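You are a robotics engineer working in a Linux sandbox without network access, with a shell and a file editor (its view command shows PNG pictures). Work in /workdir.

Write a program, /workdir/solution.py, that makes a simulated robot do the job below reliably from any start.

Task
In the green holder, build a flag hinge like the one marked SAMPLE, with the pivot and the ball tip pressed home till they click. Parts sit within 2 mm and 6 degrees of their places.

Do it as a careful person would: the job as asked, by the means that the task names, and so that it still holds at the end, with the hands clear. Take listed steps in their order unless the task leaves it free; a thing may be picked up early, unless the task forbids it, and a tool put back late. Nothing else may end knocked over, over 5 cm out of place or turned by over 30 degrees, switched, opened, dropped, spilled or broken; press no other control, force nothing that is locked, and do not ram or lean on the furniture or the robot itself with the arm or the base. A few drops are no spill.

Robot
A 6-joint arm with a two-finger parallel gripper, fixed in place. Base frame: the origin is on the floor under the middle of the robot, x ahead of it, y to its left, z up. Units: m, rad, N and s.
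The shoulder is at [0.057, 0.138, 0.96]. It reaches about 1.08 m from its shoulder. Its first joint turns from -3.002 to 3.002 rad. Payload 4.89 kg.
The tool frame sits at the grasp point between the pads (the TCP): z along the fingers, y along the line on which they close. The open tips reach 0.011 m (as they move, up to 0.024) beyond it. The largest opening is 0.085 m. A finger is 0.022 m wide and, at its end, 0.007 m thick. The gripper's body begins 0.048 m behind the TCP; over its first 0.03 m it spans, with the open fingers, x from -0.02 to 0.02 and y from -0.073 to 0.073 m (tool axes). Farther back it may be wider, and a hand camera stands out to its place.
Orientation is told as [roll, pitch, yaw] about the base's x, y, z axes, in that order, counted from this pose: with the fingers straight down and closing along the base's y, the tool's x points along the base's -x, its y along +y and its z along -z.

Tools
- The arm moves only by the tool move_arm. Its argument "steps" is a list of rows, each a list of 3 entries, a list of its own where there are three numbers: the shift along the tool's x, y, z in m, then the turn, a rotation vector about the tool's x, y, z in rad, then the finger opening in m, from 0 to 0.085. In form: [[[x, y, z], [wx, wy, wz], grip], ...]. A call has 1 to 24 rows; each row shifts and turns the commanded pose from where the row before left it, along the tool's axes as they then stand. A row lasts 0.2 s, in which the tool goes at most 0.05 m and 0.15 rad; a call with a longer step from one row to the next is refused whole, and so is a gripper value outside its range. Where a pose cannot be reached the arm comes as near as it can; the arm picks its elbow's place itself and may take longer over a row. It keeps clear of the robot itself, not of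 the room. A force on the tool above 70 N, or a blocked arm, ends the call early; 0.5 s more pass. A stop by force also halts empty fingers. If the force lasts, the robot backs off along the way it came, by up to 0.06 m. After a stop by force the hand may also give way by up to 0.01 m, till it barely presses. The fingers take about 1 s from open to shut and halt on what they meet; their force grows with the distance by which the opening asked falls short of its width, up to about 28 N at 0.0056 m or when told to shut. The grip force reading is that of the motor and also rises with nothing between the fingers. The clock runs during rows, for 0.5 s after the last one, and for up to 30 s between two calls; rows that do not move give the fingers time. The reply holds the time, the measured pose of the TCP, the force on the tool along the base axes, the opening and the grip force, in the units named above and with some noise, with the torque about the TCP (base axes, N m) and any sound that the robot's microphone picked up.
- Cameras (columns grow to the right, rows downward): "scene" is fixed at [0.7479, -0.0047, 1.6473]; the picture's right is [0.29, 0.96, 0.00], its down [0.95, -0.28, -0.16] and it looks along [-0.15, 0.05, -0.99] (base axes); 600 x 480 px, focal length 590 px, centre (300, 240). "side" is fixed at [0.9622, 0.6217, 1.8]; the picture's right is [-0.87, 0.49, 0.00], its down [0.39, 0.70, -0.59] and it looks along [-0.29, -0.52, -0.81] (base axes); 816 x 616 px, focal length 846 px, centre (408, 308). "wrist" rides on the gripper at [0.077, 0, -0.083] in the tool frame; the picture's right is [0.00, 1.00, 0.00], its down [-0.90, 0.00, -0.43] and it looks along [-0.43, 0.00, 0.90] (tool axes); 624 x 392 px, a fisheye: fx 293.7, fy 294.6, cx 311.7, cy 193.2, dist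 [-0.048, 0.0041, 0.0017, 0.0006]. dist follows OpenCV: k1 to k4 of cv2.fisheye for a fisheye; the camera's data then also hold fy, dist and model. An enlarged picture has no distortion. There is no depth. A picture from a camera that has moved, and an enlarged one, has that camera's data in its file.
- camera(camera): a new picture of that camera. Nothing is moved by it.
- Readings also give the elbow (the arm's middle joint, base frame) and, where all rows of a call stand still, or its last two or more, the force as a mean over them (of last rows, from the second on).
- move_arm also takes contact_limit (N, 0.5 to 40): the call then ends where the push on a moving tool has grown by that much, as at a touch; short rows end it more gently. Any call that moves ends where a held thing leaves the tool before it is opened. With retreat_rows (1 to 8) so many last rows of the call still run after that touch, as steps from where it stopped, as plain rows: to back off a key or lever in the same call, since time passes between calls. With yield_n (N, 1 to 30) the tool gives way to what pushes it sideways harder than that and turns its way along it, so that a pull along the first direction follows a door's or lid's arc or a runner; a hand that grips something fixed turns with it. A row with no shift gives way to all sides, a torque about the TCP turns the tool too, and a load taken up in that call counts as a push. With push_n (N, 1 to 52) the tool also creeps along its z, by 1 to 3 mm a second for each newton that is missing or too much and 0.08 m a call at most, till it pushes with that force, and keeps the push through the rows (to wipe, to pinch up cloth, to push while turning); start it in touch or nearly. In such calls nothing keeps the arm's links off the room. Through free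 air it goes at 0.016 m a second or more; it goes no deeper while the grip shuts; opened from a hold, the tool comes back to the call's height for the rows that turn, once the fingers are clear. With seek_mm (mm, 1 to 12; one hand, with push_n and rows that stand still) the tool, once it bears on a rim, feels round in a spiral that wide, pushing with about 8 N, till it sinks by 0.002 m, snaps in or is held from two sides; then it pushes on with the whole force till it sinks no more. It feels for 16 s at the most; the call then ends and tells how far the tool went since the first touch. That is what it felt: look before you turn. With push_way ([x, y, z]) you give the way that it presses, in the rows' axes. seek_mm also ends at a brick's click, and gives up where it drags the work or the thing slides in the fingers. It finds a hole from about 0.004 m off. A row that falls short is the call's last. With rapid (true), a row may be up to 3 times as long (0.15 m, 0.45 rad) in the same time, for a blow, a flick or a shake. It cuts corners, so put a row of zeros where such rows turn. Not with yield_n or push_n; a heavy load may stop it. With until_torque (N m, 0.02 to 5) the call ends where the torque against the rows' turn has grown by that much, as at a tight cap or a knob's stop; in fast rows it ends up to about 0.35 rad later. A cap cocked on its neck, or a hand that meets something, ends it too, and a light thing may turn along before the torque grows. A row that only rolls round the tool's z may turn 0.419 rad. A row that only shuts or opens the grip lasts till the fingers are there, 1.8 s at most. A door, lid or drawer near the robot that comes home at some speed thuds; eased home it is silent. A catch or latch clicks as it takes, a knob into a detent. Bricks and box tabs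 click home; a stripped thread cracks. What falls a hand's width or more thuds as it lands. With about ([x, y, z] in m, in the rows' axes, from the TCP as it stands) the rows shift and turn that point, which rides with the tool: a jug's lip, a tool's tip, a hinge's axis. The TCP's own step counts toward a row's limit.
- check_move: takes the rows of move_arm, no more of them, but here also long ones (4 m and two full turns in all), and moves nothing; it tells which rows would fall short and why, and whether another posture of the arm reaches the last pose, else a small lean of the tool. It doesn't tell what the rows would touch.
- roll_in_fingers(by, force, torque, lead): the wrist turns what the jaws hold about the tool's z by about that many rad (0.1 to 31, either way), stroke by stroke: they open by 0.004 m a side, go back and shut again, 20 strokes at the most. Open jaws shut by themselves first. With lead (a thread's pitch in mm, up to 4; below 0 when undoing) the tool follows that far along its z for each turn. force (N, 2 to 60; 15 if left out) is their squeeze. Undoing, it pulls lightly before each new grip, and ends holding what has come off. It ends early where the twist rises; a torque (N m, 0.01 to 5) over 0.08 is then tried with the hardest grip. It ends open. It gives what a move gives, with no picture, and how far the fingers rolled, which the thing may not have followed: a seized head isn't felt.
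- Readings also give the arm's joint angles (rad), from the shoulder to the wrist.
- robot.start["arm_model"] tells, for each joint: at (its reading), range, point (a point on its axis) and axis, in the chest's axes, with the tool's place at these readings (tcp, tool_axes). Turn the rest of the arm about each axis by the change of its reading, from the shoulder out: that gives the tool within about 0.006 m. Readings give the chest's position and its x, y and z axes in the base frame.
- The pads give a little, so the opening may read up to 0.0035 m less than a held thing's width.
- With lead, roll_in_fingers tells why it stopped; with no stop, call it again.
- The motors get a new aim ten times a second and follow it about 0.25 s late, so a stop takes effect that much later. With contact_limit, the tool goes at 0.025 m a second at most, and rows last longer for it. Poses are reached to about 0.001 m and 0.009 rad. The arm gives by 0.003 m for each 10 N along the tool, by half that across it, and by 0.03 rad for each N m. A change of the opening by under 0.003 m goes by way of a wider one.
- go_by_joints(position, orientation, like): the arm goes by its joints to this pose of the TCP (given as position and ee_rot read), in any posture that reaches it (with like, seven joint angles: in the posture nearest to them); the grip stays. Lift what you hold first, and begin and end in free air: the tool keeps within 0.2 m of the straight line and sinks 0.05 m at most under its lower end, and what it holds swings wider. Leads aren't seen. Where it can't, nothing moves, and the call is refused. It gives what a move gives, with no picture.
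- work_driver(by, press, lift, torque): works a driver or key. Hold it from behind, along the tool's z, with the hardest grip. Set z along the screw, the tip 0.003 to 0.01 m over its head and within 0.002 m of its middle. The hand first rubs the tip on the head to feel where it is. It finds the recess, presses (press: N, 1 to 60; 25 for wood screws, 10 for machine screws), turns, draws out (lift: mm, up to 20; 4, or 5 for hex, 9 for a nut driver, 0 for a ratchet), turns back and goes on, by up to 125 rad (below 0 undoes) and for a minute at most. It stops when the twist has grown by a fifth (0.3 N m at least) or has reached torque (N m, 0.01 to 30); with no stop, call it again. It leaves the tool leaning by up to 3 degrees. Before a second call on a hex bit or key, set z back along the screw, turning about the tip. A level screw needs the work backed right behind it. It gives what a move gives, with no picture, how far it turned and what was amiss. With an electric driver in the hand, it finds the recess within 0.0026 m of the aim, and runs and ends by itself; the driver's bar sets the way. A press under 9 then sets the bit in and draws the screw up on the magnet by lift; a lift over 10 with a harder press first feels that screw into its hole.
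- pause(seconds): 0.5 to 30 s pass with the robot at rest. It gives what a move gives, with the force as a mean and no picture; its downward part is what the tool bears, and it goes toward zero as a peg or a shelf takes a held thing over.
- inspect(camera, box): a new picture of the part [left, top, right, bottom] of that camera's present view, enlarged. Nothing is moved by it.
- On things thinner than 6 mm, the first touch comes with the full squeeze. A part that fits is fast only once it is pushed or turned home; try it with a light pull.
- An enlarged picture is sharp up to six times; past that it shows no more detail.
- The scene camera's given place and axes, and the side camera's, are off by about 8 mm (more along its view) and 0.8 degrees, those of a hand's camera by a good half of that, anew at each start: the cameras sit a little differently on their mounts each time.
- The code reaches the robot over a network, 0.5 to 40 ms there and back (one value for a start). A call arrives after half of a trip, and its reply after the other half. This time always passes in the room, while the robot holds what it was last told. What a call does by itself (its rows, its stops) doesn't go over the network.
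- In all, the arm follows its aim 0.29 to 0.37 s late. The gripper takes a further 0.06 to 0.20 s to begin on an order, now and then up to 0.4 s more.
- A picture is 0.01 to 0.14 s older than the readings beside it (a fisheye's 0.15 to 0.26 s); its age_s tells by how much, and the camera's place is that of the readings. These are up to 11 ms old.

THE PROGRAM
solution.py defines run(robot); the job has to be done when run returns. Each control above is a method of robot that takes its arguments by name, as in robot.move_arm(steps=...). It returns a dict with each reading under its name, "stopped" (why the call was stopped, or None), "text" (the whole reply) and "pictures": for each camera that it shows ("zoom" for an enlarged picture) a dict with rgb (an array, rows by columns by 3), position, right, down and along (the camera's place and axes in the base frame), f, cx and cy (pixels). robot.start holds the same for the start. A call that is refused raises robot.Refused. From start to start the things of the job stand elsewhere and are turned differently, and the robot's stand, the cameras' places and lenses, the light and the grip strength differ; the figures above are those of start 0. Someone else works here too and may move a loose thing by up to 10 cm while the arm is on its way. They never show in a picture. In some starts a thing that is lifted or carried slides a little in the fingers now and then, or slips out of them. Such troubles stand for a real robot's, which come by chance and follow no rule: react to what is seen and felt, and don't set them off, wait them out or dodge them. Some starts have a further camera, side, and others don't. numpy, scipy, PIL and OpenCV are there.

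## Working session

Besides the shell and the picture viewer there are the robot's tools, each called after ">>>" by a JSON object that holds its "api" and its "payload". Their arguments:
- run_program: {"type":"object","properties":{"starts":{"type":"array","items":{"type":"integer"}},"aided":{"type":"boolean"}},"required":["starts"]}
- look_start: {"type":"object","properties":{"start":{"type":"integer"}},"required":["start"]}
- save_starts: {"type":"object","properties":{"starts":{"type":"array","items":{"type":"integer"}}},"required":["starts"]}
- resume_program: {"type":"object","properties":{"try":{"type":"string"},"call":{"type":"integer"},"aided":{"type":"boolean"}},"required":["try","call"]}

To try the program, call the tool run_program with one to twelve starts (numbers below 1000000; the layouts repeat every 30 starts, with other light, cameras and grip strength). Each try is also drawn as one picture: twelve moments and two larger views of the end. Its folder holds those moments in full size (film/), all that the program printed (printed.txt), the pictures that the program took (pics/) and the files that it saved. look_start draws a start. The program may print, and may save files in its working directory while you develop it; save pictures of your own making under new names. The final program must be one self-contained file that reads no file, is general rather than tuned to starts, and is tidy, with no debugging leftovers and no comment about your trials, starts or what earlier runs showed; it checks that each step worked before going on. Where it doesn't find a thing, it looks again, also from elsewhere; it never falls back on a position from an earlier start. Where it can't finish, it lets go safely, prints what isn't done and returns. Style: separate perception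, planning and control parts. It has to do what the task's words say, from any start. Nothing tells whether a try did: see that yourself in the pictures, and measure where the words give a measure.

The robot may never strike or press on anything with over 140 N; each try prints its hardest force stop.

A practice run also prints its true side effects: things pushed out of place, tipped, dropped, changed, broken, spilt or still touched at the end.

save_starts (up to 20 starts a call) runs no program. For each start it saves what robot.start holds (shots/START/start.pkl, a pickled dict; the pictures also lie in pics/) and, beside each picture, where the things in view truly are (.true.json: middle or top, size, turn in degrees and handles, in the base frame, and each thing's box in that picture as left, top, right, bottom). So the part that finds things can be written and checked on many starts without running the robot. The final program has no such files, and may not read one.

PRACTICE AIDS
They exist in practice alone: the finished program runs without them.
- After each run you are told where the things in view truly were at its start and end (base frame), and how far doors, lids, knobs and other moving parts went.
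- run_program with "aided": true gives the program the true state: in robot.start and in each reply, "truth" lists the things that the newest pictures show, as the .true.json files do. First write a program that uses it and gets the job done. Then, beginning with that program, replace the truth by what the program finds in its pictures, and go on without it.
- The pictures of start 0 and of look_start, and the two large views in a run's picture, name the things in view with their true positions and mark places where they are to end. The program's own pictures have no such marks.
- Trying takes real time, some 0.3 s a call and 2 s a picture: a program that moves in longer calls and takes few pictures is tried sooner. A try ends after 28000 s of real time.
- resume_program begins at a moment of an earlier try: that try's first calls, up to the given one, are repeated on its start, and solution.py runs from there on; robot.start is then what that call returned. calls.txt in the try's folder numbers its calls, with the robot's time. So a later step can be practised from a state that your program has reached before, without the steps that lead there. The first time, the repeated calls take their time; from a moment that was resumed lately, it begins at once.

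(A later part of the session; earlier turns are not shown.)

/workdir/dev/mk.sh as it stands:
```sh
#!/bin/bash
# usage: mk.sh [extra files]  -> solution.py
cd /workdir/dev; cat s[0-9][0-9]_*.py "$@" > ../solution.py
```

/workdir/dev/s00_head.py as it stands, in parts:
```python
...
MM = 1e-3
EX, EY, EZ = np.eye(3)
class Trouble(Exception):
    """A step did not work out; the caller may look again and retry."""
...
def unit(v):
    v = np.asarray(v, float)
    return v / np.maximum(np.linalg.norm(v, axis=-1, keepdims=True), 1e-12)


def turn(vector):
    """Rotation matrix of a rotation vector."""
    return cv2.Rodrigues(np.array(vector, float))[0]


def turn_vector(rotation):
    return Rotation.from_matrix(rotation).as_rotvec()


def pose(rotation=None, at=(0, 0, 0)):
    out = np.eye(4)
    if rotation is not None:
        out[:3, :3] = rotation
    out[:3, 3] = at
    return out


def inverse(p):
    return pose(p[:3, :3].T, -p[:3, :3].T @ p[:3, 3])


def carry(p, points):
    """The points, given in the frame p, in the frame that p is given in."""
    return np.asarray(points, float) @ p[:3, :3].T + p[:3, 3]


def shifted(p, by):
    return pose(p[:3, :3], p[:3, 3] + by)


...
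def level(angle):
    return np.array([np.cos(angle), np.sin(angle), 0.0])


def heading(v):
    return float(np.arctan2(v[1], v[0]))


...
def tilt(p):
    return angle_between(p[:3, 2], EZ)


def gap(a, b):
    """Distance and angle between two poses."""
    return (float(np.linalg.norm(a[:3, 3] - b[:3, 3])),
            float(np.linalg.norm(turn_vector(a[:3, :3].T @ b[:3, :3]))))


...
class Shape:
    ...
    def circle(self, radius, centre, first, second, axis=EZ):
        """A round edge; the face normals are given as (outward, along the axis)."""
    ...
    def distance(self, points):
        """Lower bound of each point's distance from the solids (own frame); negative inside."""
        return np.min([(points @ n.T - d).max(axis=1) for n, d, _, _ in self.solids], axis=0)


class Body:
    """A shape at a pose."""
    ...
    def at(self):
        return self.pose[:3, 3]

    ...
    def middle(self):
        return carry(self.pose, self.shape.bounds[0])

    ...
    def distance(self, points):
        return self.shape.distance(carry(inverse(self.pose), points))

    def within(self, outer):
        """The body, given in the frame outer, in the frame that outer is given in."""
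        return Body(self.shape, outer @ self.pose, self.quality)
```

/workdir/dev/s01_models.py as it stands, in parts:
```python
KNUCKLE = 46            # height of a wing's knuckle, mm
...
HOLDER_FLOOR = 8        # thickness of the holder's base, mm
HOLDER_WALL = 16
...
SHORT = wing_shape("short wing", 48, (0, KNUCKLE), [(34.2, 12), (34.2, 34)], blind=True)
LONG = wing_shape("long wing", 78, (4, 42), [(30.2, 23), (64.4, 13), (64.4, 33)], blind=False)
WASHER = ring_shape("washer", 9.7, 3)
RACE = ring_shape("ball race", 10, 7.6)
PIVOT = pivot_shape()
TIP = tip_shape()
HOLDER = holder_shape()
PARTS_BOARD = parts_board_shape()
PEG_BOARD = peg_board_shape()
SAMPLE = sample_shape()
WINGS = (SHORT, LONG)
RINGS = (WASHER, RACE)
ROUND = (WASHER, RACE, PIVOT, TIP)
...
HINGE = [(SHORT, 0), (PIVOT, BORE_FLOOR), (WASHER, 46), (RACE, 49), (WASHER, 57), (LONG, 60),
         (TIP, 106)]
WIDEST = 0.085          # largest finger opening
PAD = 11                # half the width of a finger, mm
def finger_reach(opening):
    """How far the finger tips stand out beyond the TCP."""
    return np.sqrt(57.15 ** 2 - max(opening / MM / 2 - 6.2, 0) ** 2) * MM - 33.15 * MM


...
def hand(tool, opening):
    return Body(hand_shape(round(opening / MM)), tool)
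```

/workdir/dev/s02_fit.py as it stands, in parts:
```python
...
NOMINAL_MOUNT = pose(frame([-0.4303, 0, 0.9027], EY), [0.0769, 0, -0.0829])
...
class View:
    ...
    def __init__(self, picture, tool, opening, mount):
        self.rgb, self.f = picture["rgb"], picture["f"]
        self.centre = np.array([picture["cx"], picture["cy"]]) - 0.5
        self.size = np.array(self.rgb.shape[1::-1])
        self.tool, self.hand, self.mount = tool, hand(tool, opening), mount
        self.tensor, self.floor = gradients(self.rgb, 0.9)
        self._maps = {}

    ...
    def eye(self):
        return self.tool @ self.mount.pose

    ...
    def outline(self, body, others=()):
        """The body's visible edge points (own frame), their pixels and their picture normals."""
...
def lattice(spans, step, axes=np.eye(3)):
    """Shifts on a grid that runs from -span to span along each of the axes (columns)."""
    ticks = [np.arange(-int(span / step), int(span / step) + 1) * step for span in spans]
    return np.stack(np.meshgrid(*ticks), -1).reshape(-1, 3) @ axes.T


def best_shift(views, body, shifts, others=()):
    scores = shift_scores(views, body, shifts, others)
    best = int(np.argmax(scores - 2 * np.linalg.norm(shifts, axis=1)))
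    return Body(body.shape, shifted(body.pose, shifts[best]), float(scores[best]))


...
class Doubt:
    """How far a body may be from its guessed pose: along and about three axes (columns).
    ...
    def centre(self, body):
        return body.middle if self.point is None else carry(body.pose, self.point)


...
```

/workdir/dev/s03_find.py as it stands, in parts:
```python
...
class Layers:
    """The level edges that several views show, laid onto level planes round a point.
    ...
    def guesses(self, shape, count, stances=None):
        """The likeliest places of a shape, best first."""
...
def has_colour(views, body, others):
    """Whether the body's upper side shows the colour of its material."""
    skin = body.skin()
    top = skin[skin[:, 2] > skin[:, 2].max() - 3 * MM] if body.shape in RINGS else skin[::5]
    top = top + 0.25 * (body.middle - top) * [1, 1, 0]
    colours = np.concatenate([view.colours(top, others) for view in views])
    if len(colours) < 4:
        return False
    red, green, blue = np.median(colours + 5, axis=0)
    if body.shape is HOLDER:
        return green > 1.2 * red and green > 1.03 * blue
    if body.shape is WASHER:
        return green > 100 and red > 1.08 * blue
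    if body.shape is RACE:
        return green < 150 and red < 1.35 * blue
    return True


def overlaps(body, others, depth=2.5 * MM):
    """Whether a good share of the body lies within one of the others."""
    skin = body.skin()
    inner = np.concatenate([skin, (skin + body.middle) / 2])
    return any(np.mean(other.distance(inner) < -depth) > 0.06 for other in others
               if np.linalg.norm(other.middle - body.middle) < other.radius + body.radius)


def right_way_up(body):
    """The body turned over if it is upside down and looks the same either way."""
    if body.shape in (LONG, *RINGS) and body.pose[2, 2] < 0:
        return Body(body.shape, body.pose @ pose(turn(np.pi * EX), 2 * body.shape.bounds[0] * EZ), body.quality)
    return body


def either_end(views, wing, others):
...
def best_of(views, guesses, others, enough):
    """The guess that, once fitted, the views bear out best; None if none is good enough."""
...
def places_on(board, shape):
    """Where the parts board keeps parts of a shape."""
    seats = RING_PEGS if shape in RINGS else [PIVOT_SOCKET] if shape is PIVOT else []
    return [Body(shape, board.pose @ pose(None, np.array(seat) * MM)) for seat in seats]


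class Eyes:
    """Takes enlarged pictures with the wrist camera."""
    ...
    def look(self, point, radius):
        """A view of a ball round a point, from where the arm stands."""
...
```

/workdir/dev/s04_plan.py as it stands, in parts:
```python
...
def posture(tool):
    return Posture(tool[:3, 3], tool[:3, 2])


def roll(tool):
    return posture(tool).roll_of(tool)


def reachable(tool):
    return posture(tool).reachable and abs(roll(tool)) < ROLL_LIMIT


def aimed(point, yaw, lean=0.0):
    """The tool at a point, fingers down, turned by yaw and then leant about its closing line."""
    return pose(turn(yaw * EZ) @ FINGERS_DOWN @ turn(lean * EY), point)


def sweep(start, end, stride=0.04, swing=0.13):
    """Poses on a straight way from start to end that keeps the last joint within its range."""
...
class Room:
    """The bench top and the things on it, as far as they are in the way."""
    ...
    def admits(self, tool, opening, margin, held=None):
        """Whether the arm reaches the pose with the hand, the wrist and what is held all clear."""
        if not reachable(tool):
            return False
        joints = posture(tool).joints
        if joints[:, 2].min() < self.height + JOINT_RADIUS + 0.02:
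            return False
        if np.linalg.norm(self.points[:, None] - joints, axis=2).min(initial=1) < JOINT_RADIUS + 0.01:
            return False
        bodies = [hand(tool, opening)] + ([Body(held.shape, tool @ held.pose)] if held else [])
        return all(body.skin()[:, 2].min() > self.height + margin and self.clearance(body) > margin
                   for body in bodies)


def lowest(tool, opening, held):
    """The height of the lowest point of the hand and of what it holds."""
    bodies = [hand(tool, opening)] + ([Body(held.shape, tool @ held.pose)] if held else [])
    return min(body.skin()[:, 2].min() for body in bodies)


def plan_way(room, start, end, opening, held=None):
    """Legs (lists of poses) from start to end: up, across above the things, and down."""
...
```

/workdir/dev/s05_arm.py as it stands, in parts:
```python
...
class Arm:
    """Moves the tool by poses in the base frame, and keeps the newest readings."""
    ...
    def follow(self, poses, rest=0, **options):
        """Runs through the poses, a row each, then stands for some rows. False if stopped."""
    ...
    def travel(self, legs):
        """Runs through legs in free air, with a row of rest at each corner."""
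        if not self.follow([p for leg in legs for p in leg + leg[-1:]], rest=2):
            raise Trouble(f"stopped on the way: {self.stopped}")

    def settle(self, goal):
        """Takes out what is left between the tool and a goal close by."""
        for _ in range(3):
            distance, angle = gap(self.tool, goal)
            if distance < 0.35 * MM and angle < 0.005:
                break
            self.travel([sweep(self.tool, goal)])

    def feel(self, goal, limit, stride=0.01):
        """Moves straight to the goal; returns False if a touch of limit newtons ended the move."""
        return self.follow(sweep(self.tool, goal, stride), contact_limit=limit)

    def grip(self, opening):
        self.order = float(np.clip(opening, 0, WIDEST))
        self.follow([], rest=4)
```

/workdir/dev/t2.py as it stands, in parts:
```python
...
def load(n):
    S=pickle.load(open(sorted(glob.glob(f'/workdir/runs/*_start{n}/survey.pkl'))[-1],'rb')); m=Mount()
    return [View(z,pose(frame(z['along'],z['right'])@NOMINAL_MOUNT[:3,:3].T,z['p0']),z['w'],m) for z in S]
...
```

View /workdir/pics/a.png

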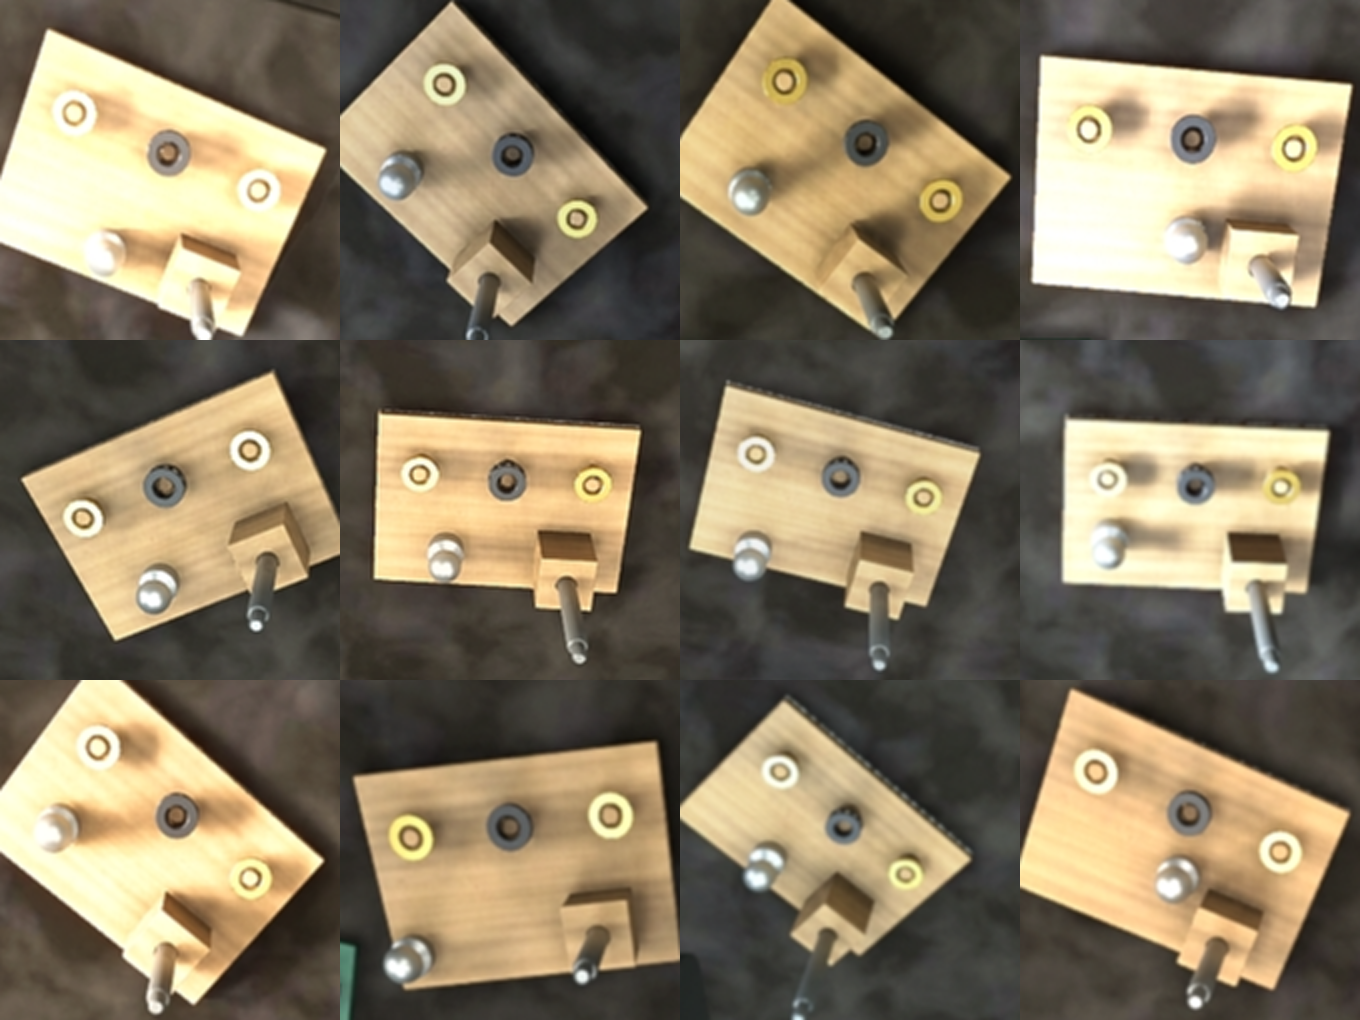

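```bash
cd /workdir/dev; python - <<'E'
s=open('s03_find.py').read()
s=s.replace('''    if body.shape is WASHER:
        return green > 100 and red > 1.08 * blue
    if body.shape is RACE:
        return green < 150 and red < 1.35 * blue
    return True
''','''    if body.shape in RINGS:
        return (green > 165 or min(red, green) > 1.35 * blue) == (body.shape is WASHER)
    return True
''')
i=s.index('def overlaps'); j=s.index('def right_way_up')
s=s[:i]+'''def overlaps(body, others, depth=2.5 * MM):
    """Whether the body shares its place with one of the others."""
    skin = body.skin()
    inner = np.concatenate([skin, (skin + body.middle) / 2])
    for other in others:
        apart = np.linalg.norm(other.middle - body.middle)
        if body.shape in ROUND and other.shape in ROUND and apart < 14 * MM:
            return True
        socket = body.shape is PIVOT and other.shape is PARTS_BOARD and tilt(body.pose) < 0.2
        if apart < other.radius + body.radius and not socket and np.mean(other.distance(inner) < -depth) > 0.06:
            return True
    return False


'''+s[j:]
open('s03_find.py','w').write(s)
s=open('s04_plan.py').read()
s=s.replace("[Body(held.shape, tool @ held.pose)]","[held.within(tool)]")
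s+='''

def viewpoint(target, yaw, lean, distance, aside=0.0):
    """The tool pose from which the camera sees a target above the fingers, aside of the middle."""
    tool = aimed(target, yaw, lean)
    return shifted(tool, -tool[:3, :3] @ carry(NOMINAL_MOUNT, distance * unit([aside, -0.08, 1])))


def plan_view(room, target, yaw, distance, lean=0.0, aside=0.0, floor=0.0):
    """A free viewpoint as near to the wished one as can be, with the hand floor above the bench."""
    options = itertools.product((0, -0.15, 0.15, -0.3, 0.3, -0.45, 0.45), (0, 0.4, -0.4, 0.8, -0.8), (0, 0.04, 0.08))
    for more_lean, more_yaw, farther in sorted(options, key=lambda o: 2 * abs(o[0]) + abs(o[1]) + 8 * o[2]):
        tool = viewpoint(target, yaw + more_yaw, lean + more_lean, distance + farther, aside)
        if (posture(tool).slack > 0.025 and lowest(tool, WIDEST, None) > room.height + floor
                and room.admits(tool, WIDEST, 0.015)):
            return tool
    raise Trouble("no free place to look from")


# For each part: its width between the pads, and how far above its lower end the finger tips come, mm.
PINCH = {SHORT: (20, 22), LONG: (20, 20), PIVOT: (10, 66), WASHER: (19.4, -5), RACE: (20, -3.5), TIP: (20, 1.2)}


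class Grasp:
    """The tool's pose in a part's frame, the part's width there, and what it costs to use."""

    def __init__(self, tool, width, cost):
        self.tool, self.width, self.cost = tool, width, cost
        self.opening = width + 12 * MM


def pinches(part, floor):
    """Grasps across an upright part's axis that keep the finger tips above the height floor."""
    width, depth = np.array(PINCH[part.shape]) * MM
    depth = max(depth, floor - part.at[2])
    if part.shape in WINGS:
        yaws = [(side + off, 0.5 * abs(off)) for side in (0, np.pi) for off in (0, -0.25, 0.25, -0.45, 0.45)]
    else:
        yaws = [(yaw, 0.0) for yaw in np.arange(24) * np.pi / 12]
    for (yaw, cost), lean in itertools.product(yaws, (0, -0.15, 0.15, -0.3, 0.3, -0.45, 0.45)):
        low_side = -np.sign(lean) * PAD * MM
        rotation = aimed((0, 0, 0), yaw, lean)[:3, :3]
        aside = min(abs(lean), 0.5) * low_side
        rise = abs(np.sin(lean)) * abs(low_side - aside)
        tool = pose(rotation, (depth + rise) * EZ - rotation @ [aside, 0, finger_reach(width)])
        yield Grasp(tool, width, cost + 2 * abs(lean))


def ease(room, tool, opening, rise, above):
    """The cost of coming down to a tool pose from rise above it; infinite if that cannot be."""
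    way = [shifted(tool, share * rise * EZ) for share in (0, 0.3, 0.6, 1)]
    if not all(room.admits(p, opening, 0.5 * MM) for p in way):
        return np.inf
    clearance = min(room.clearance(hand(p, opening), above) for p in way)
    return (1.2 * max(0, 1 - clearance / (7 * MM)) + 0.6 * max(0, 1 - posture(way[-1]).slack / 0.04)
            + 0.3 * max(0, abs(roll(tool)) - 2.4))


def lift_height(part):
    """How far a part is lifted straight up before it is carried off."""
    return 0.05 if part.shape is PIVOT else 0.035


def plan_placing(room, held, opening, targets, near):
    """The cheapest (cost, tool pose) that sets the held part down at one of the targets.

    A part that sticks out less than the fingers do is let go that much above its target.
    """
    best = np.inf, None
    tools = [(0.08 * abs(roll(tool) - roll(near)) + cost, tool, target) for cost, target in targets
             for tool in [target @ inverse(held.pose)] if reachable(tool)]
    for cost, tool, target in sorted(tools, key=lambda option: option[0]):
        if cost >= best[0]:
            break
        if held.shape in RINGS:
            tool = shifted(tool, max(0, target[2, 3] + 1.2 * MM - lowest(tool, opening, None)) * EZ)
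        rise = 0.085 if held.shape in (*RINGS, LONG) else 0.06
        cost += ease(room, tool, opening, rise, np.inf)
        best = min(best, (cost, tool), key=lambda option: option[0])
    return best


def plan_grasp(room, part, grasps, targets, start):
    """The cheapest grasp with which the part can be both picked up and set down at a target."""
    best = np.inf, None
    options = [(grasp.cost + 0.08 * abs(roll(tool) - roll(start)), grasp, tool) for grasp in grasps
               for tool in [part.pose @ grasp.tool] if reachable(tool)]
    for cost, grasp, tool in sorted(options, key=lambda option: option[0]):
        if cost >= best[0]:
            break
        cost += ease(room, tool, grasp.opening, 0.06, part.skin()[:, 2].min() + MM)
        if cost < best[0]:
            cost += plan_placing(room, Body(part.shape, inverse(grasp.tool)), grasp.opening, targets, tool)[0]
            best = min(best, (cost, grasp), key=lambda option: option[0])
    return best[1]


def seats(holder, shape, height):
    """The poses, each with a cost, that a part may take in the hinge."""
    yaws = {SHORT: [0], LONG: [np.pi]}.get(shape, np.arange(24) * np.pi / 12)
    return [(0.0, holder.pose @ pose(turn(yaw * EZ), height * MM * EZ)) for yaw in yaws]
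'''
open('s04_plan.py','w').write(s)
E
cat > s06_job.py <<'E'

# ======================================================================================
# The job
# ======================================================================================

USUAL_BENCH = 0.75      # where the search for the bench top begins


class Job:
    """Keeps track of what stands where, and builds the hinge part by part."""

    def __init__(self, robot):
        self.arm = Arm(robot)
        self.eyes = Eyes(robot, self.arm)
        self.height = USUAL_BENCH
        self.holder = None
        self.fixtures = []      # the holder, the sample and what stands behind it
        self.loose = []         # boards, and parts that are not built in yet
        self.built = []         # the hinge so far, from the bottom up
        self.held = None        # the part in the hand, in the tool frame

    def things(self, without=None):
        return [body for body in (*self.fixtures, *self.loose, *self.built) if body is not without]

    def room(self, without=None):
        return Room(self.height, self.things(without))

    def go(self, tool):
        self.arm.travel(plan_way(self.room(), self.arm.tool, tool, self.arm.opening, self.held))

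    # ---- finding things ----

    def overview(self, bearing):
        self.go(aimed(0.76 * level(bearing) + (self.height + 0.38) * EZ, bearing))
        return self.eyes.look(0.83 * level(bearing) + self.height * EZ, 0.225)

    def find_holder(self):
        """Sweeps the bench from above until the holder and the sample are found."""
        views = []
        for bearing in (0, -0.25, 0.25, 0.5, -0.5, 0.75, -0.75, 1.0, -1.0, 1.25, -1.25):
            views.append(self.overview(bearing))
            layers = Layers(views[-3:], 0.85 * level(bearing) + self.height * EZ, 0.35)
            holder = best_of(views, layers.guesses(HOLDER, 3), [], 0.4)
            if holder and len(views) > 1:
                return holder
        raise Trouble("the green holder was not found")

    def calibrate(self, holder):
        """Measures the holder and the camera's mount from several sides."""
        out, room = heading(holder.at), Room(self.height, [])
        views, holders = [], []
        for yaw, lean, aside in ((0, -0.3, 0), (0, 0.3, 0.25), (1.3, 0, -0.3), (2.4, -0.2, 0.2),
                                 (-1.3, 0, 0.3), (-2.4, -0.2, -0.2)):
            self.go(plan_view(room, holder.middle, out + yaw, 0.3, lean, aside, floor=0.18))
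            view = self.eyes.look(holder.middle, 0.07)
            guess = best_shift([view], holder, lattice((0.02, 0.02, 0.008), 1.3 * MM, view.eye[:3, :3]))
            seen = fit([view], guess, Doubt(0.01, 0.03))
            if seen.quality > 0.45:
                views.append(view)
                holders.append(seen)
        if len(views) < 4:
            raise Trouble("the holder could not be measured")
        self.holder = calibrate(views, holders, self.eyes.mount)
        self.height = self.holder.at[2] - HOLDER_FLOOR * MM
        self.fixtures = [self.holder]

    def wanted(self):
        """The shapes that should be lying about, in the order in which they are best looked for."""
        parts = [shape for shape, _ in HINGE[len(self.built):]]
        order = (PIVOT, RACE, WASHER, LONG, SHORT, TIP)
        return [PARTS_BOARD, PEG_BOARD, *sorted(parts, key=order.index)]

    def take_stock(self):
        """Looks over the bench and finds the boards and the loose parts anew."""
        out = heading(self.holder.at)
        bearings = out + np.array([-0.56, -0.33, -0.11, 0.11, 0.33])
        if heading(self.arm.tool[:3, 3]) > out:
            bearings = bearings[::-1]
        views = [self.overview(bearing) for bearing in bearings]
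        spread = np.abs(self.holder.pose[:2, :2]) @ [0.55, 0.28]
        layers = Layers(views, np.array([*(self.holder.at - 0.06 * level(out))[:2], self.height]), spread)
        if len(self.fixtures) == 1:
            sample = best_of(views, layers.guesses(SAMPLE, 6), self.fixtures, 0.4)
            self.fixtures += [sample] if sample else []
        self.loose = []
        for shape in self.wanted():
            boards = [body for body in self.loose if body.shape is PARTS_BOARD]
            usual = places_on(boards[0], shape) if boards else []
            found = (best_of(views, usual, self.things(), 0.4)
                     or best_of(views, layers.guesses(shape, 8), self.things(), 0.42))
            self.loose += [found] if found else []

    # ---- picking up ----

    def measure(self, views, part):
        """The part as the views show it close to where it is thought to be."""
        others = self.things(without=part)
        guess = best_shift(views[:1], part, lattice((5 * MM, 5 * MM, 2 * MM), MM), others)
        seen = fit(views, guess, Doubt((5 * MM, 5 * MM, 2 * MM), 0.05), others)
        if seen.quality < 0.45:
            raise Trouble(f"the {part.shape.name} is not where it was")
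        return seen

    def pick_up(self, part, targets):
        grasp = plan_grasp(self.room(part), part, pinches(part, self.height + 0.7 * MM), targets, self.arm.tool)
        if grasp is None:
            raise Trouble(f"no way to take hold of the {part.shape.name}")
        views = []
        self.arm.order = grasp.opening + 0.02
        for clear in (0.07, 0.012):
            tool = part.pose @ grasp.tool
            above = shifted(tool, (part.skin()[:, 2].max() + clear - lowest(tool, grasp.opening, None)) * EZ)
            while not reachable(above):
                above = shifted(above, -0.01 * EZ)
            self.go(above)
            views.append(self.eyes.look(part.middle, part.radius + 0.008))
            seen = self.measure(views, part)
            part.pose = seen.pose
        self.arm.order = grasp.opening
        tool = part.pose @ grasp.tool
        above = shifted(tool, (above[2, 3] - tool[2, 3]) * EZ)
        self.arm.travel([sweep(self.arm.tool, above)])
        self.arm.settle(above)
        if not self.arm.feel(tool, 6):
            raise Trouble(f"the fingers met something beside the {part.shape.name}")
        self.arm.grip(0)
        if not -4 * MM < self.arm.opening - grasp.width < 2.5 * MM:
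            raise Trouble(f"the fingers missed the {part.shape.name}")
        self.loose.remove(part)
        self.held = part.within(inverse(self.arm.tool))
        self.arm.travel([sweep(self.arm.tool, shifted(self.arm.tool, lift_height(part) * EZ), 0.01)])

    # ---- building in ----

    def measure_held(self, view):
        """Finds where the part now sits between the pads."""
        guess = self.held.within(view.tool)
        axes = view.tool[:3, :3]
        pads = carry(inverse(self.held.pose), [0, 0, 0.012])
        seen = fit([view], best_shift([view], guess, lattice((2 * MM, MM, 8 * MM), MM, axes)),
                   Doubt((0.7 * MM, 0.5 * MM, 4 * MM), (0.02, 0.05, 0.05), axes, pads), guess=guess)
        if seen.quality < 0.4:
            raise Trouble(f"the {guess.shape.name} is not seen in the fingers")
        self.held = seen.within(inverse(view.tool))

    def build_in(self, shape, height):
        targets = seats(self.holder, shape, height)
        part = next(body for body in self.loose if body.shape is shape)
        self.pick_up(part, targets)
        opening = self.arm.opening + 0.01
        _, tool = plan_placing(self.room(), self.held, opening, targets, self.arm.tool)
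        if tool is None:
            raise Trouble(f"no way to set the {shape.name} in")
        target = min((t for _, t in targets), key=lambda t: gap(t, tool @ self.held.pose)[1])
        drop = (tool @ self.held.pose)[2, 3] - target[2, 3]
        entry = self.holder.at[2] + (HOLDER_WALL if shape is SHORT else KNUCKLE if shape is PIVOT else 116) * MM
        rise = entry - target[2, 3]
        self.go(shifted(tool, (rise + 0.022) * EZ))
        mouth = np.array([*target[:2, 3], entry])
        body = self.held.within(self.arm.tool)
        view = self.eyes.look((mouth + body.middle) / 2, body.radius + 0.02)
        self.measure_held(view)
        if self.built:
            guide = self.built[min(len(self.built), 2) - 1]
            seen = fit([view], guide, Doubt((MM, MM, MM), 0.01), [*self.things(guide), self.held.within(view.tool)])
            print("guide", show(seen), show(guide))
        tool = shifted(target, drop * EZ) @ inverse(self.held.pose)
        above = shifted(tool, (rise - drop + 0.004) * EZ)
        self.arm.travel([sweep(self.arm.tool, above)])
        self.arm.settle(above)
        self.eyes.look((mouth + body.middle) / 2, body.radius + 0.02)
        self.arm.feel(shifted(tool, -0.002 * EZ * (shape not in RINGS)), 6, 0.005)
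        print(shape.name, "short by", np.round((self.arm.tool[:3, 3] - tool[:3, 3]) * 1e3, 2))
        if shape in (PIVOT, TIP):
            self.arm.follow([], rest=10, push_n=35)
            print(shape.name, "short by", np.round((self.arm.tool[:3, 3] - tool[:3, 3]) * 1e3, 2))
        self.arm.grip(opening)
        self.held = None
        self.built.append(Body(shape, target))
        self.arm.travel([sweep(self.arm.tool, shifted(self.arm.tool, (max(rise, 0.04) + 0.03) * EZ))])
        view = self.eyes.look(self.built[-1].middle, self.built[-1].radius + 0.02)
        seen = fit([view], self.built[-1], Doubt(2 * MM, 0.03), self.things(self.built[-1]))
        print("placed", show(seen), np.round((seen.at - target[:3, 3]) * 1e3, 2))

    def do(self):
        self.arm.grip(WIDEST)
        self.calibrate(self.find_holder())
        self.take_stock()
        for shape, height in HINGE:
            self.build_in(shape, height)


def run(robot):
    job = Job(robot)
    try:
        job.do()
    except Trouble as trouble:
        print(trouble)
E
cat > x_dev.py <<'E'


# ---- development logging (not part of the final file) ----
import time as _time, pickle as _pickle, re as _re
_print = print
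_LOG = []
def print(*a):
    _LOG.append(" ".join(map(str, a)))
    _print(*a) if not _QUIET else None
def note(*a): _LOG.append(" ".join(map(str, a)))
_QUIET = True
def show(b): return f"{b.shape.name} {np.round(b.at*1e3,1).tolist()} ax {np.round(b.pose[:3,2],3).tolist()} yaw {np.degrees(heading(b.pose[:3,0])):.1f} q {b.quality:.2f}"
_VIEWS = []; _FITS = []
class _Spy:
    def __init__(s, robot): s.r = robot; s.start = robot.start; s.Refused = robot.Refused; s.n = 0
    def __getattr__(s, name):
        f = getattr(s.r, name)
        def call(**kw):
            r = f(**kw); s.n += 1
            if name != "inspect":
                opts = {k: v for k, v in kw.items() if k != "steps"}
                extra = {k: v for k, v in r.items() if k not in ("text", "pictures", "stopped", "clock", "position", "ee_rot", "force", "torque", "gripper_width", "grip_force", "joint angles", "elbow", "chest position", "chest axes", "mean force", "truth", "joints allow a turn about the tool's z of")}
                note(f"   #{s.n} t{r.get('clock')} {name}[{len(kw.get('steps', []))}] {opts or ''} p{r.get('position')} F{r.get('mean force', r.get('force'))} w{r.get('gripper_width')} g{r.get('grip_force')} {r['stopped'] or ''} {extra or ''}")
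            else: note(f"   #{s.n} view {len(_VIEWS)}")
            return r
        return call
_look = Eyes.look
def _look2(s, *a):
    v = _look(s, *a); v.index = len(_VIEWS); _VIEWS.append(v); return v
Eyes.look = _look2
_fit = fit
def fit(views, start, doubt, others=(), **kw):
    b = _fit(views, start, doubt, others, **kw)
    if len(kw.get("reaches", [0])) and kw.get("reaches", [0])[0] < 4:
        note("      fit", [v.index for v in views], show(b), "moved", np.round((b.at - start.at) * 1e3, 1).tolist())
        _FITS.extend((v.index, b.shape.name, b.pose.copy(), v.outline(b, others)[1]) for v in views)
    return b
def _wrap(name):
    f = getattr(Job, name)
    def g(s, *a, **k):
        t = _time.process_time()
        note(">", name, *[x.name if isinstance(x, Shape) else show(x) for x in a if isinstance(x, (Shape, Body))])
        r = f(s, *a, **k)
        if name == "take_stock":
            for b in s.things(): note("      ", show(b))
        if name == "calibrate":
            e = inverse(NOMINAL_MOUNT) @ s.eyes.mount.pose; note("      mount", np.round(e[:3, 3] * 1e3, 2), np.round(np.degrees(turn_vector(e[:3, :3])), 2), show(s.holder))
        if name == "measure_held": note("      held", show(s.held))
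        if _time.process_time() - t > 3: note("<", name, f"{_time.process_time() - t:.0f}s")
        return r
    setattr(Job, name, g)
for _n in [n for n in vars(Job) if n not in ("things", "room", "go", "overview", "wanted", "measure", "do") and not n.startswith("_") and callable(getattr(Job, n))]: _wrap(_n)
_run = run
def run(robot):
    try:
        _run(_Spy(robot))
    finally:
        open("log.txt", "w").write("\n".join(_LOG) + "\n")
        _pickle.dump(dict(views=[dict(jpg=cv2.imencode(".png", v.rgb)[1], f=v.f, cx=v.centre[0] + .5, cy=v.centre[1] + .5, tool=v.tool, w=v.opening) for v in _VIEWS], fits=_FITS, mount=_VIEWS[0].mount.pose if _VIEWS else None), open("views.pkl", "wb"))
        _print(_LOG[-1][:200])
E
sed -i 's/self.tool, self.hand, self.mount = tool, hand(tool, opening), mount/self.tool, self.opening, self.mount = tool, opening, mount\n        self.hand = hand(tool, opening)/' s02_fit.py
cat > v.py <<'E'
# usage: v.py RUNDIR [view indices...]  -> pics/a.png with the fitted outlines
import sys,pickle,cv2,numpy as np,glob
d=glob.glob('/workdir/runs/'+sys.argv[1])[0]; D=pickle.load(open(d+'/views.pkl','rb'))
idx=[int(a) for a in sys.argv[2:]] or range(len(D['views'])); ims=[]
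for i in idx:
    im=cv2.imdecode(D['views'][i]['jpg'],1)[...,::-1].copy(); last={}
    for j,name,p,px in D['fits']:
        if j==i: last[name]=px
    for k,px in enumerate(last.values()):
        for u in px: cv2.circle(im,tuple(np.round(u*16).astype(int).tolist()),16,[(0,0,255),(255,0,255),(0,255,255)][k%3],-1,cv2.LINE_AA,4)
    cv2.putText(im,str(i),(8,40),0,1.3,(0,255,0),3); ims.append(im)
c=min(len(ims),2 if len(ims)==4 else 3 if len(ims)<=9 else 4 if len(ims)<=16 else 6)
while len(ims)%c: ims.append(ims[0]*0)
M=np.vstack([np.hstack(ims[i:i+c]) for i in range(0,len(ims),c)]); s=min(1,1400/M.shape[1])
cv2.imwrite('/workdir/pics/a.png',cv2.resize(M,None,fx=s,fy=s,interpolation=cv2.INTER_AREA))
E
./mk.sh x_dev.py; cd ..; python -c "import solution"
```

```text
(no output)
```

>>> {"api": "run_program", "payload": {"starts": [0]}}

```text
start 0: the program crashed; ended at 275 s after 160 calls; force stops 0; side effects: none; picture: runs/007_start0/film.png
truly, at the start (base frame, m): short hinge wing middle [0.706, -0.068, 0.773], turned 164.0 degrees; brass washer middle [0.702, 0.222, 0.771], turned -98.0 degrees; black ball race middle [0.696, 0.176, 0.774], turned -98.0 degrees; brass washer middle [0.689, 0.131, 0.771], turned -98.0 degrees; long hinge wing middle [0.743, 0.009, 0.772], turned 179.0 degrees; stepped pivot middle [0.749, 0.204, 0.812], turned -98.0 degrees; ball tip middle [0.749, 0.158, 0.775], turned 85.0 degrees; parts board middle [0.718, 0.173, 0.772], turned -98.0 degrees
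truly, at the end (base frame, m): short hinge wing middle [0.858, 0.064, 0.789], turned -91.0 degrees; brass washer middle [0.841, 0.18, 0.752], turned -29.0 degrees; black ball race middle [0.894, 0.151, 0.754], turned 87.0 degrees; brass washer middle [0.919, 0.164, 0.751], turned -131.0 degrees; long hinge wing middle [0.813, 0.175, 0.757], turned 63.0 degrees; stepped pivot middle [0.856, 0.156, 0.761], turned -179.0 degrees; ball tip middle [0.748, 0.158, 0.775], turned 85.0 degrees; parts board middle [0.717, 0.173, 0.772], turned -98.0 degrees; parts board middle [0.82, -0.105, 0.768], turned -90.0 degrees
truly, parts that move: press ram slides from 0 (shut) to 86 (open) mm: -0 at the start, -0 to -0 on the way, -0 at the end
> build_in ball tip
Traceback (most recent call last):
  File "solution.py", line 1418, in run
    _run(_Spy(robot))
    ~~~~^^^^^^^^^^^^^
  File "solution.py", line 1360, in run
    job.do()
    ~~~~~~^^
  File "solution.py", line 1354, in do
    self.build_in(shape, height)
    ~~~~~~~~~~~~~^^^^^^^^^^^^^^^
  File "solution.py", line 1405, in g
    r = f(s, *a, **k)
  File "solution.py", line 1312, in build_in
    part = next(body for body in self.loose if body.shape is shape)
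StopIteration
```

```bash
cd /workdir; grep -v "move_arm.*w0.08[0-9]* g0" runs/007_start0/log.txt | cut -c1-230 | head -130
```

```text
> find_holder
   #3 view 0
   #5 view 1
> calibrate holder [865.0, 83.4, 758.8] ax [-0.001, 0.003, 1.0] yaw -89.8 q 0.68
   #7 view 2
      fit [2] holder [864.9, 85.9, 757.7] ax [-0.008, 0.008, 1.0] yaw -90.0 q 0.78 moved [-1.0, -0.2, 2.9]
   #9 view 3
      fit [3] holder [864.6, 85.9, 755.5] ax [-0.008, 0.007, 1.0] yaw -89.9 q 0.74 moved [-0.1, -0.1, 0.8]
   #11 view 4
      fit [4] holder [860.4, 89.5, 757.5] ax [-0.012, -0.004, 1.0] yaw -89.9 q 0.76 moved [1.0, 0.9, -1.8]
   #13 view 5
      fit [5] holder [855.4, 86.8, 755.9] ax [0.0, -0.009, 1.0] yaw -90.0 q 0.82 moved [0.7, 0.5, 1.8]
   #16 view 6
      fit [6] holder [862.8, 80.2, 755.8] ax [0.002, 0.008, 1.0] yaw -89.9 q 0.73 moved [0.8, -0.2, -2.3]
   #18 view 7
      fit [7] holder [857.3, 80.3, 757.1] ax [0.011, -0.001, 1.0] yaw -89.9 q 0.81 moved [0.1, -0.2, -0.3]
      mount [-3.12 -2.57 -2.29] [0.34 0.43 0.18] holder [860.0, 84.6, 757.3] ax [-0.001, 0.001, 1.0] yaw -89.9 q 0.72
< calibrate 5s
> take_stock
   #20 view 8
   #22 view 9
   #24 view 10
   #26 view 11
   #28 view 12
       holder [860.0, 84.6, 757.3] ax [-0.001, 0.001, 1.0] yaw -89.9 q 0.72
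       sample [984.6, -39.7, 747.6] ax [-0.009, -0.006, 1.0] yaw -90.3 q 0.64
       parts board [717.7, 172.5, 749.4] ax [-0.0, 0.001, 1.0] yaw -97.8 q 0.87
       peg board [819.9, -105.6, 749.9] ax [0.002, 0.0, 1.0] yaw -89.9 q 0.95
       pivot [748.9, 204.1, 760.0] ax [0.002, -0.004, 1.0] yaw -93.0 q 0.70
       ball race [695.6, 176.0, 770.0] ax [0.013, -0.034, 0.999] yaw -95.6 q 0.88
       washer [702.2, 221.2, 769.5] ax [-0.043, -0.019, 0.999] yaw -95.7 q 1.00
       washer [689.4, 130.2, 770.3] ax [0.006, -0.023, 1.0] yaw -90.0 q 0.99
       long wing [778.4, 8.1, 751.0] ax [-0.06, 0.001, 0.998] yaw 179.2 q 0.85
       short wing [724.6, -73.5, 750.7] ax [-0.007, 0.003, 1.0] yaw 164.1 q 0.76
< take_stock 21s
> build_in short wing
> pick_up short wing [724.6, -73.5, 750.7] ax [-0.007, 0.003, 1.0] yaw 164.1 q 0.76
   #29 t75.1 move_arm[15]  p[0.7216, -0.0733, 0.8905] F[-0.08, -0.54, -0.06] w0.0524 g0.1  
   #30 view 13
      fit [13] short wing [724.8, -73.2, 749.6] ax [-0.001, -0.0, 1.0] yaw 164.0 q 0.88 moved [-0.9, 0.3, 0.9]
   #31 t77.0 move_arm[5]  p[0.7255, -0.0721, 0.8309] F[0.25, 0.14, -0.39] w0.0524 g0.1  
   #32 view 14
      fit [13, 14] short wing [724.7, -73.2, 749.8] ax [-0.002, 0.0, 1.0] yaw 164.0 q 0.91 moved [-0.1, -0.0, 0.2]
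   #33 t78.7 move_arm[4]  p[0.7243, -0.0729, 0.8298] F[-0.13, -0.37, 0.01] w0.0322 g0.1  
   #34 t80.1 move_arm[4]  p[0.7241, -0.0738, 0.8308] F[-0.2, -0.17, 0.31] w0.0322 g0.2  
   #35 t81.6 move_arm[4]  p[0.7244, -0.0726, 0.8307] F[0.15, 0.15, -0.28] w0.0322 g0.1  
   #36 t83.0 move_arm[4]  p[0.725, -0.0736, 0.8305] F[-0.25, -0.11, -0.09] w0.0322 g0.0  
   #37 t85.0 move_arm[4] {'contact_limit': 6} p[0.724, -0.0733, 0.7958] F[0.1, -0.5, 0.0] w0.0322 g0.1  
   #38 t86.8 move_arm[4]  p[0.7241, -0.0732, 0.7959] F[-0.04, 0.36, 0.04] w0.02 g27.7  
   #39 t88.9 move_arm[7]  p[0.7239, -0.0732, 0.8302] F[-0.37, -0.1, -1.65] w0.02 g27.1  
   #40 t94.5 move_arm[24]  p[0.861, 0.0848, 0.8423] F[-0.8, 0.9, -0.7] w0.02 g28.1  
   #41 t95.7 move_arm[3]  p[0.861, 0.0847, 0.8424] F[-0.1, -0.05, -1.6] w0.02 g27.8  
   #42 view 15
> measure_held
      fit [15] short wing [861.0, 85.9, 795.6] ax [0.001, 0.001, 1.0] yaw -90.5 q 0.89 moved [0.0, 0.4, -0.7]
      held short wing [-0.9, 0.1, 46.8] ax [-0.006, -0.003, -1.0] yaw 0.2 q 0.89
   #43 t97.3 move_arm[4]  p[0.8596, 0.083, 0.8243] F[0.14, -0.06, -1.58] w0.02 g27.3  
   #44 t98.8 move_arm[4]  p[0.8609, 0.0825, 0.8236] F[0.06, -0.12, -1.55] w0.02 g27.1  
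   #45 t100.2 move_arm[4]  p[0.8601, 0.084, 0.8242] F[-0.08, -0.15, -1.28] w0.02 g27.6  
   #46 t101.6 move_arm[4]  p[0.8599, 0.0826, 0.824] F[-0.07, -0.02, -1.5] w0.02 g27.7  
   #47 view 16
   #48 t103.1 move_arm[5] {'contact_limit': 6} p[0.8592, 0.083, 0.8142] F[1.3, -0.6, -2.4] w0.02 g28.0 stopped in row 5: the force on the tool changed by as much as was asked; the commanded pose now lies on the row's line, as far 
short wing short by [-0.78 -0.41 10.12]
   #49 t104.7 move_arm[4]  p[0.8593, 0.0831, 0.815] F[0.09, -0.18, -0.15] w0.0304 g0.1  
   #50 t106.4 move_arm[5]  p[0.8605, 0.0829, 0.8852] F[-0.36, -0.15, 0.27] w0.0304 g0.1  
   #51 view 17
      fit [17] short wing [859.8, 81.3, 756.2] ax [-0.026, 0.11, 0.994] yaw -90.3 q 0.47 moved [-0.3, -3.3, -1.1]
placed short wing [859.8, 81.3, 756.2] ax [-0.026, 0.11, 0.994] yaw -90.3 q 0.47 [-0.28 -3.26 -1.13]
> build_in pivot
> pick_up pivot [748.9, 204.1, 760.0] ax [0.002, -0.004, 1.0] yaw -93.0 q 0.70
   #52 t109.6 move_arm[10]  p[0.7488, 0.2016, 0.9604] F[-0.33, 0.5, -0.09] w0.0423 g0.0  
   #53 view 18
      fit [18] pivot [749.1, 204.2, 760.8] ax [0.001, -0.006, 1.0] yaw -93.0 q 0.77 moved [0.3, 0.1, 0.8]
   #54 t111.5 move_arm[5]  p[0.7489, 0.2047, 0.9012] F[0.01, -0.12, -0.26] w0.0423 g0.1  
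   #55 view 19
      fit [18, 19] pivot [749.5, 202.7, 760.0] ax [-0.003, 0.012, 1.0] yaw -93.0 q 0.80 moved [0.3, -1.5, -0.8]
   #56 t113.3 move_arm[4]  p[0.7496, 0.2037, 0.9014] F[0.11, -0.14, -0.38] w0.0223 g0.1  
   #57 t114.7 move_arm[4]  p[0.7486, 0.2042, 0.9021] F[0.0, 0.06, 0.13] w0.0223 g0.0  
   #58 t116.2 move_arm[4]  p[0.7495, 0.2038, 0.9023] F[0.11, -0.08, 0.17] w0.0223 g0.0  
   #59 t117.6 move_arm[4]  p[0.7496, 0.2038, 0.9013] F[0.1, -0.24, -0.13] w0.0223 g0.0  
   #60 t120.3 move_arm[6] {'contact_limit': 6} p[0.7491, 0.2041, 0.8498] F[-0.5, 0.6, 0.0] w0.0223 g0.0  
   #61 t122.1 move_arm[4]  p[0.7492, 0.2041, 0.8498] F[0.1, -0.03, 0.08] w0.0101 g27.4  
   #62 t124.5 move_arm[9]  p[0.7484, 0.2032, 0.8995] F[0.0, -0.11, -0.8] w0.0101 g27.7  
   #63 t128.1 move_arm[14]  p[0.8601, 0.0853, 0.9147] F[0.04, -0.13, -0.86] w0.0101 g27.7  
   #64 view 20
> measure_held
      fit [20] pivot [860.4, 86.0, 825.2] ax [-0.004, -0.012, 1.0] yaw -104.6 q 0.78 moved [0.1, -0.7, 2.4]
      held pivot [-1.0, -0.2, 89.4] ax [0.015, 0.003, -1.0] yaw 14.7 q 0.78
      fit [20] short wing [859.4, 84.9, 757.1] ax [-0.018, 0.013, 1.0] yaw -89.8 q 0.46 moved [-0.6, 0.3, -0.2]
guide short wing [859.4, 84.9, 757.1] ax [-0.018, 0.013, 1.0] yaw -89.8 q 0.46 short wing [860.0, 84.6, 757.3] ax [-0.001, 0.001, 1.0] yaw -89.9 q 0.00
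   #65 t129.9 move_arm[4]  p[0.8597, 0.0854, 0.8973] F[0.42, 0.24, -0.76] w0.0101 g27.5  
   #66 t131.3 move_arm[4]  p[0.8597, 0.0854, 0.8969] F[0.28, 0.15, 1.16] w0.0101 g28.2  
   #67 t132.7 move_arm[4]  p[0.8606, 0.0844, 0.8973] F[-0.08, 1.51, 1.01] w0.0101 g27.6  
   #68 t134.2 move_arm[4]  p[0.8606, 0.0845, 0.8973] F[0.2, 0.39, 2.14] w0.0101 g28.0  
   #69 view 21
   #70 t135.3 move_arm[9] {'contact_limit': 6} p[0.8601, 0.0848, 0.8972] F[0.0, 0.6, 1.3] w0.0101 g27.8 stopped in row 3: the force on the tool changed by as much as was asked; the commanded pose now lies on the row's line, as far
pivot short by [ 0.1  -0.24 39.45]
   #71 t137.9 move_arm[10] {'push_n': 35} p[0.8604, 0.0856, 0.8635] F[0.51, 1.29, 14.54] w0.0101 g27.9  
pivot short by [0.4  0.56 5.75]
   #72 t140.6 move_arm[4]  p[0.8601, 0.0856, 0.8637] F[-0.25, 0.15, 0.14] w0.0198 g0.0  
   #73 t142.2 move_arm[5]  p[0.8582, 0.0831, 0.9243] F[-0.19, -0.16, 0.55] w0.0198 g0.1  {'heard': 'thud'}
   #74 view 22
      fit [22] pivot [860.8, 84.5, 767.2] ax [-0.018, 0.009, 1.0] yaw -104.9 q 0.24 moved [0.7, -0.0, -1.1]
placed pivot [860.8, 84.5, 767.2] ax [-0.018, 0.009, 1.0] yaw -104.9 q 0.24 [ 0.75 -0.04 -1.13]
> build_in washer
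> pick_up washer [702.2, 221.2, 769.5] ax [-0.043, -0.019, 0.999] yaw -95.7 q 1.00
   #75 t145.9 move_arm[11]  p[0.7027, 0.2215, 0.8662] F[0.3, 0.12, -0.48] w0.0518 g0.0  
   #76 view 23
      fit [23] washer [702.5, 221.4, 770.4] ax [-0.016, 0.021, 1.0] yaw -95.7 q 0.98 moved [0.3, -0.8, 1.9]
   #77 t147.8 move_arm[5]  p[0.7024, 0.2214, 0.8094] F[0.45, -0.18, -0.24] w0.0518 g0.1  
   #78 view 24
      fit [23, 24] washer [702.7, 221.0, 771.3] ax [-0.01, 0.031, 0.999] yaw -95.8 q 0.98 moved [0.2, -0.4, 0.9]
   #79 t149.5 move_arm[4]  p[0.7024, 0.2215, 0.8095] F[-0.18, 0.01, -0.23] w0.0316 g0.0  
   #80 t150.9 move_arm[2] {'contact_limit': 6} p[0.703, 0.2213, 0.7894] F[-0.3, 0.7, 0.2] w0.0316 g0.0  
   #81 t152.7 move_arm[4]  p[0.703, 0.2212, 0.7893] F[-0.09, 0.04, -0.11] w0.0191 g28.0  
   #82 t154.8 move_arm[7]  p[0.703, 0.2218, 0.8243] F[-0.09, -0.14, 0.17] w0.0191 g28.3  
   #83 t158.1 move_arm[12]  p[0.8629, 0.0849, 0.922] F[0.54, -0.29, 0.05] w0.0191 g27.5  
   #84 view 25
> measure_held
      fit [25] washer [862.8, 85.1, 903.4] ax [-0.005, -0.01, 1.0] yaw -105.0 q 0.96 moved [0.8, -1.0, 1.5]
      held washer [-0.2, 0.0, 18.6] ax [0.004, 0.007, -1.0] yaw 45.3 q 0.96
      fit [25] pivot [858.8, 83.4, 768.3] ax [0.002, 0.003, 1.0] yaw -104.9 q 0.04 moved [-1.2, -1.1, 0.0]
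guide pivot [858.8, 83.4, 768.3] ax [0.002, 0.003, 1.0] yaw -104.9 q 0.04 pivot [860.0, 84.6, 768.3] ax [-0.001, 0.001, 1.0] yaw -104.9 q 0.00
   #85 t159.7 move_arm[4]  p[0.8598, 0.0844, 0.8961] F[0.12, -0.01, -0.32] w0.0191 g27.4  
   #86 t161.1 move_arm[4]  p[0.8598, 0.0845, 0.896] F[-0.01, -0.1, 0.17] w0.0191 g27.9  
   #87 t162.6 move_arm[4]  p[0.8599, 0.0842, 0.8951] F[-0.17, 0.08, -0.07] w0.0191 g28.3  
   #88 t164.0 move_arm[4]  p[0.8589, 0.0849, 0.896] F[-0.07, -0.14, 0.02] w0.0191 g27.4  
   #89 view 26
   #90 t167.5 move_arm[14] {'contact_limit': 6} p[0.8594, 0.0857, 0.8293] F[0.6, 0.1, 0.1] w0.0191 g28.0  
washer short by [-0.78  1.1   0.72]
```

```bash
cd /workdir; python dev/v.py 007_start0 15 16 17 20 21 22; grep "#48 \|#70 " runs/007_start0/log.txt | cut -c100-600
```

```text
8.0 stopped in row 5: the force on the tool changed by as much as was asked; the commanded pose now lies on the row's line, as far along as the tool got {'stopped in row 5': "the force on the tool changed by as much as was asked; the commanded pose now lies on the row's line, as far along as the tool got"}
27.8 stopped in row 3: the force on the tool changed by as much as was asked; the commanded pose now lies on the row's line, as far along as the tool got {'stopped in row 3': "the force on the tool changed by as much as was asked; the commanded pose now lies on the row's line, as far along as the tool got"}
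```

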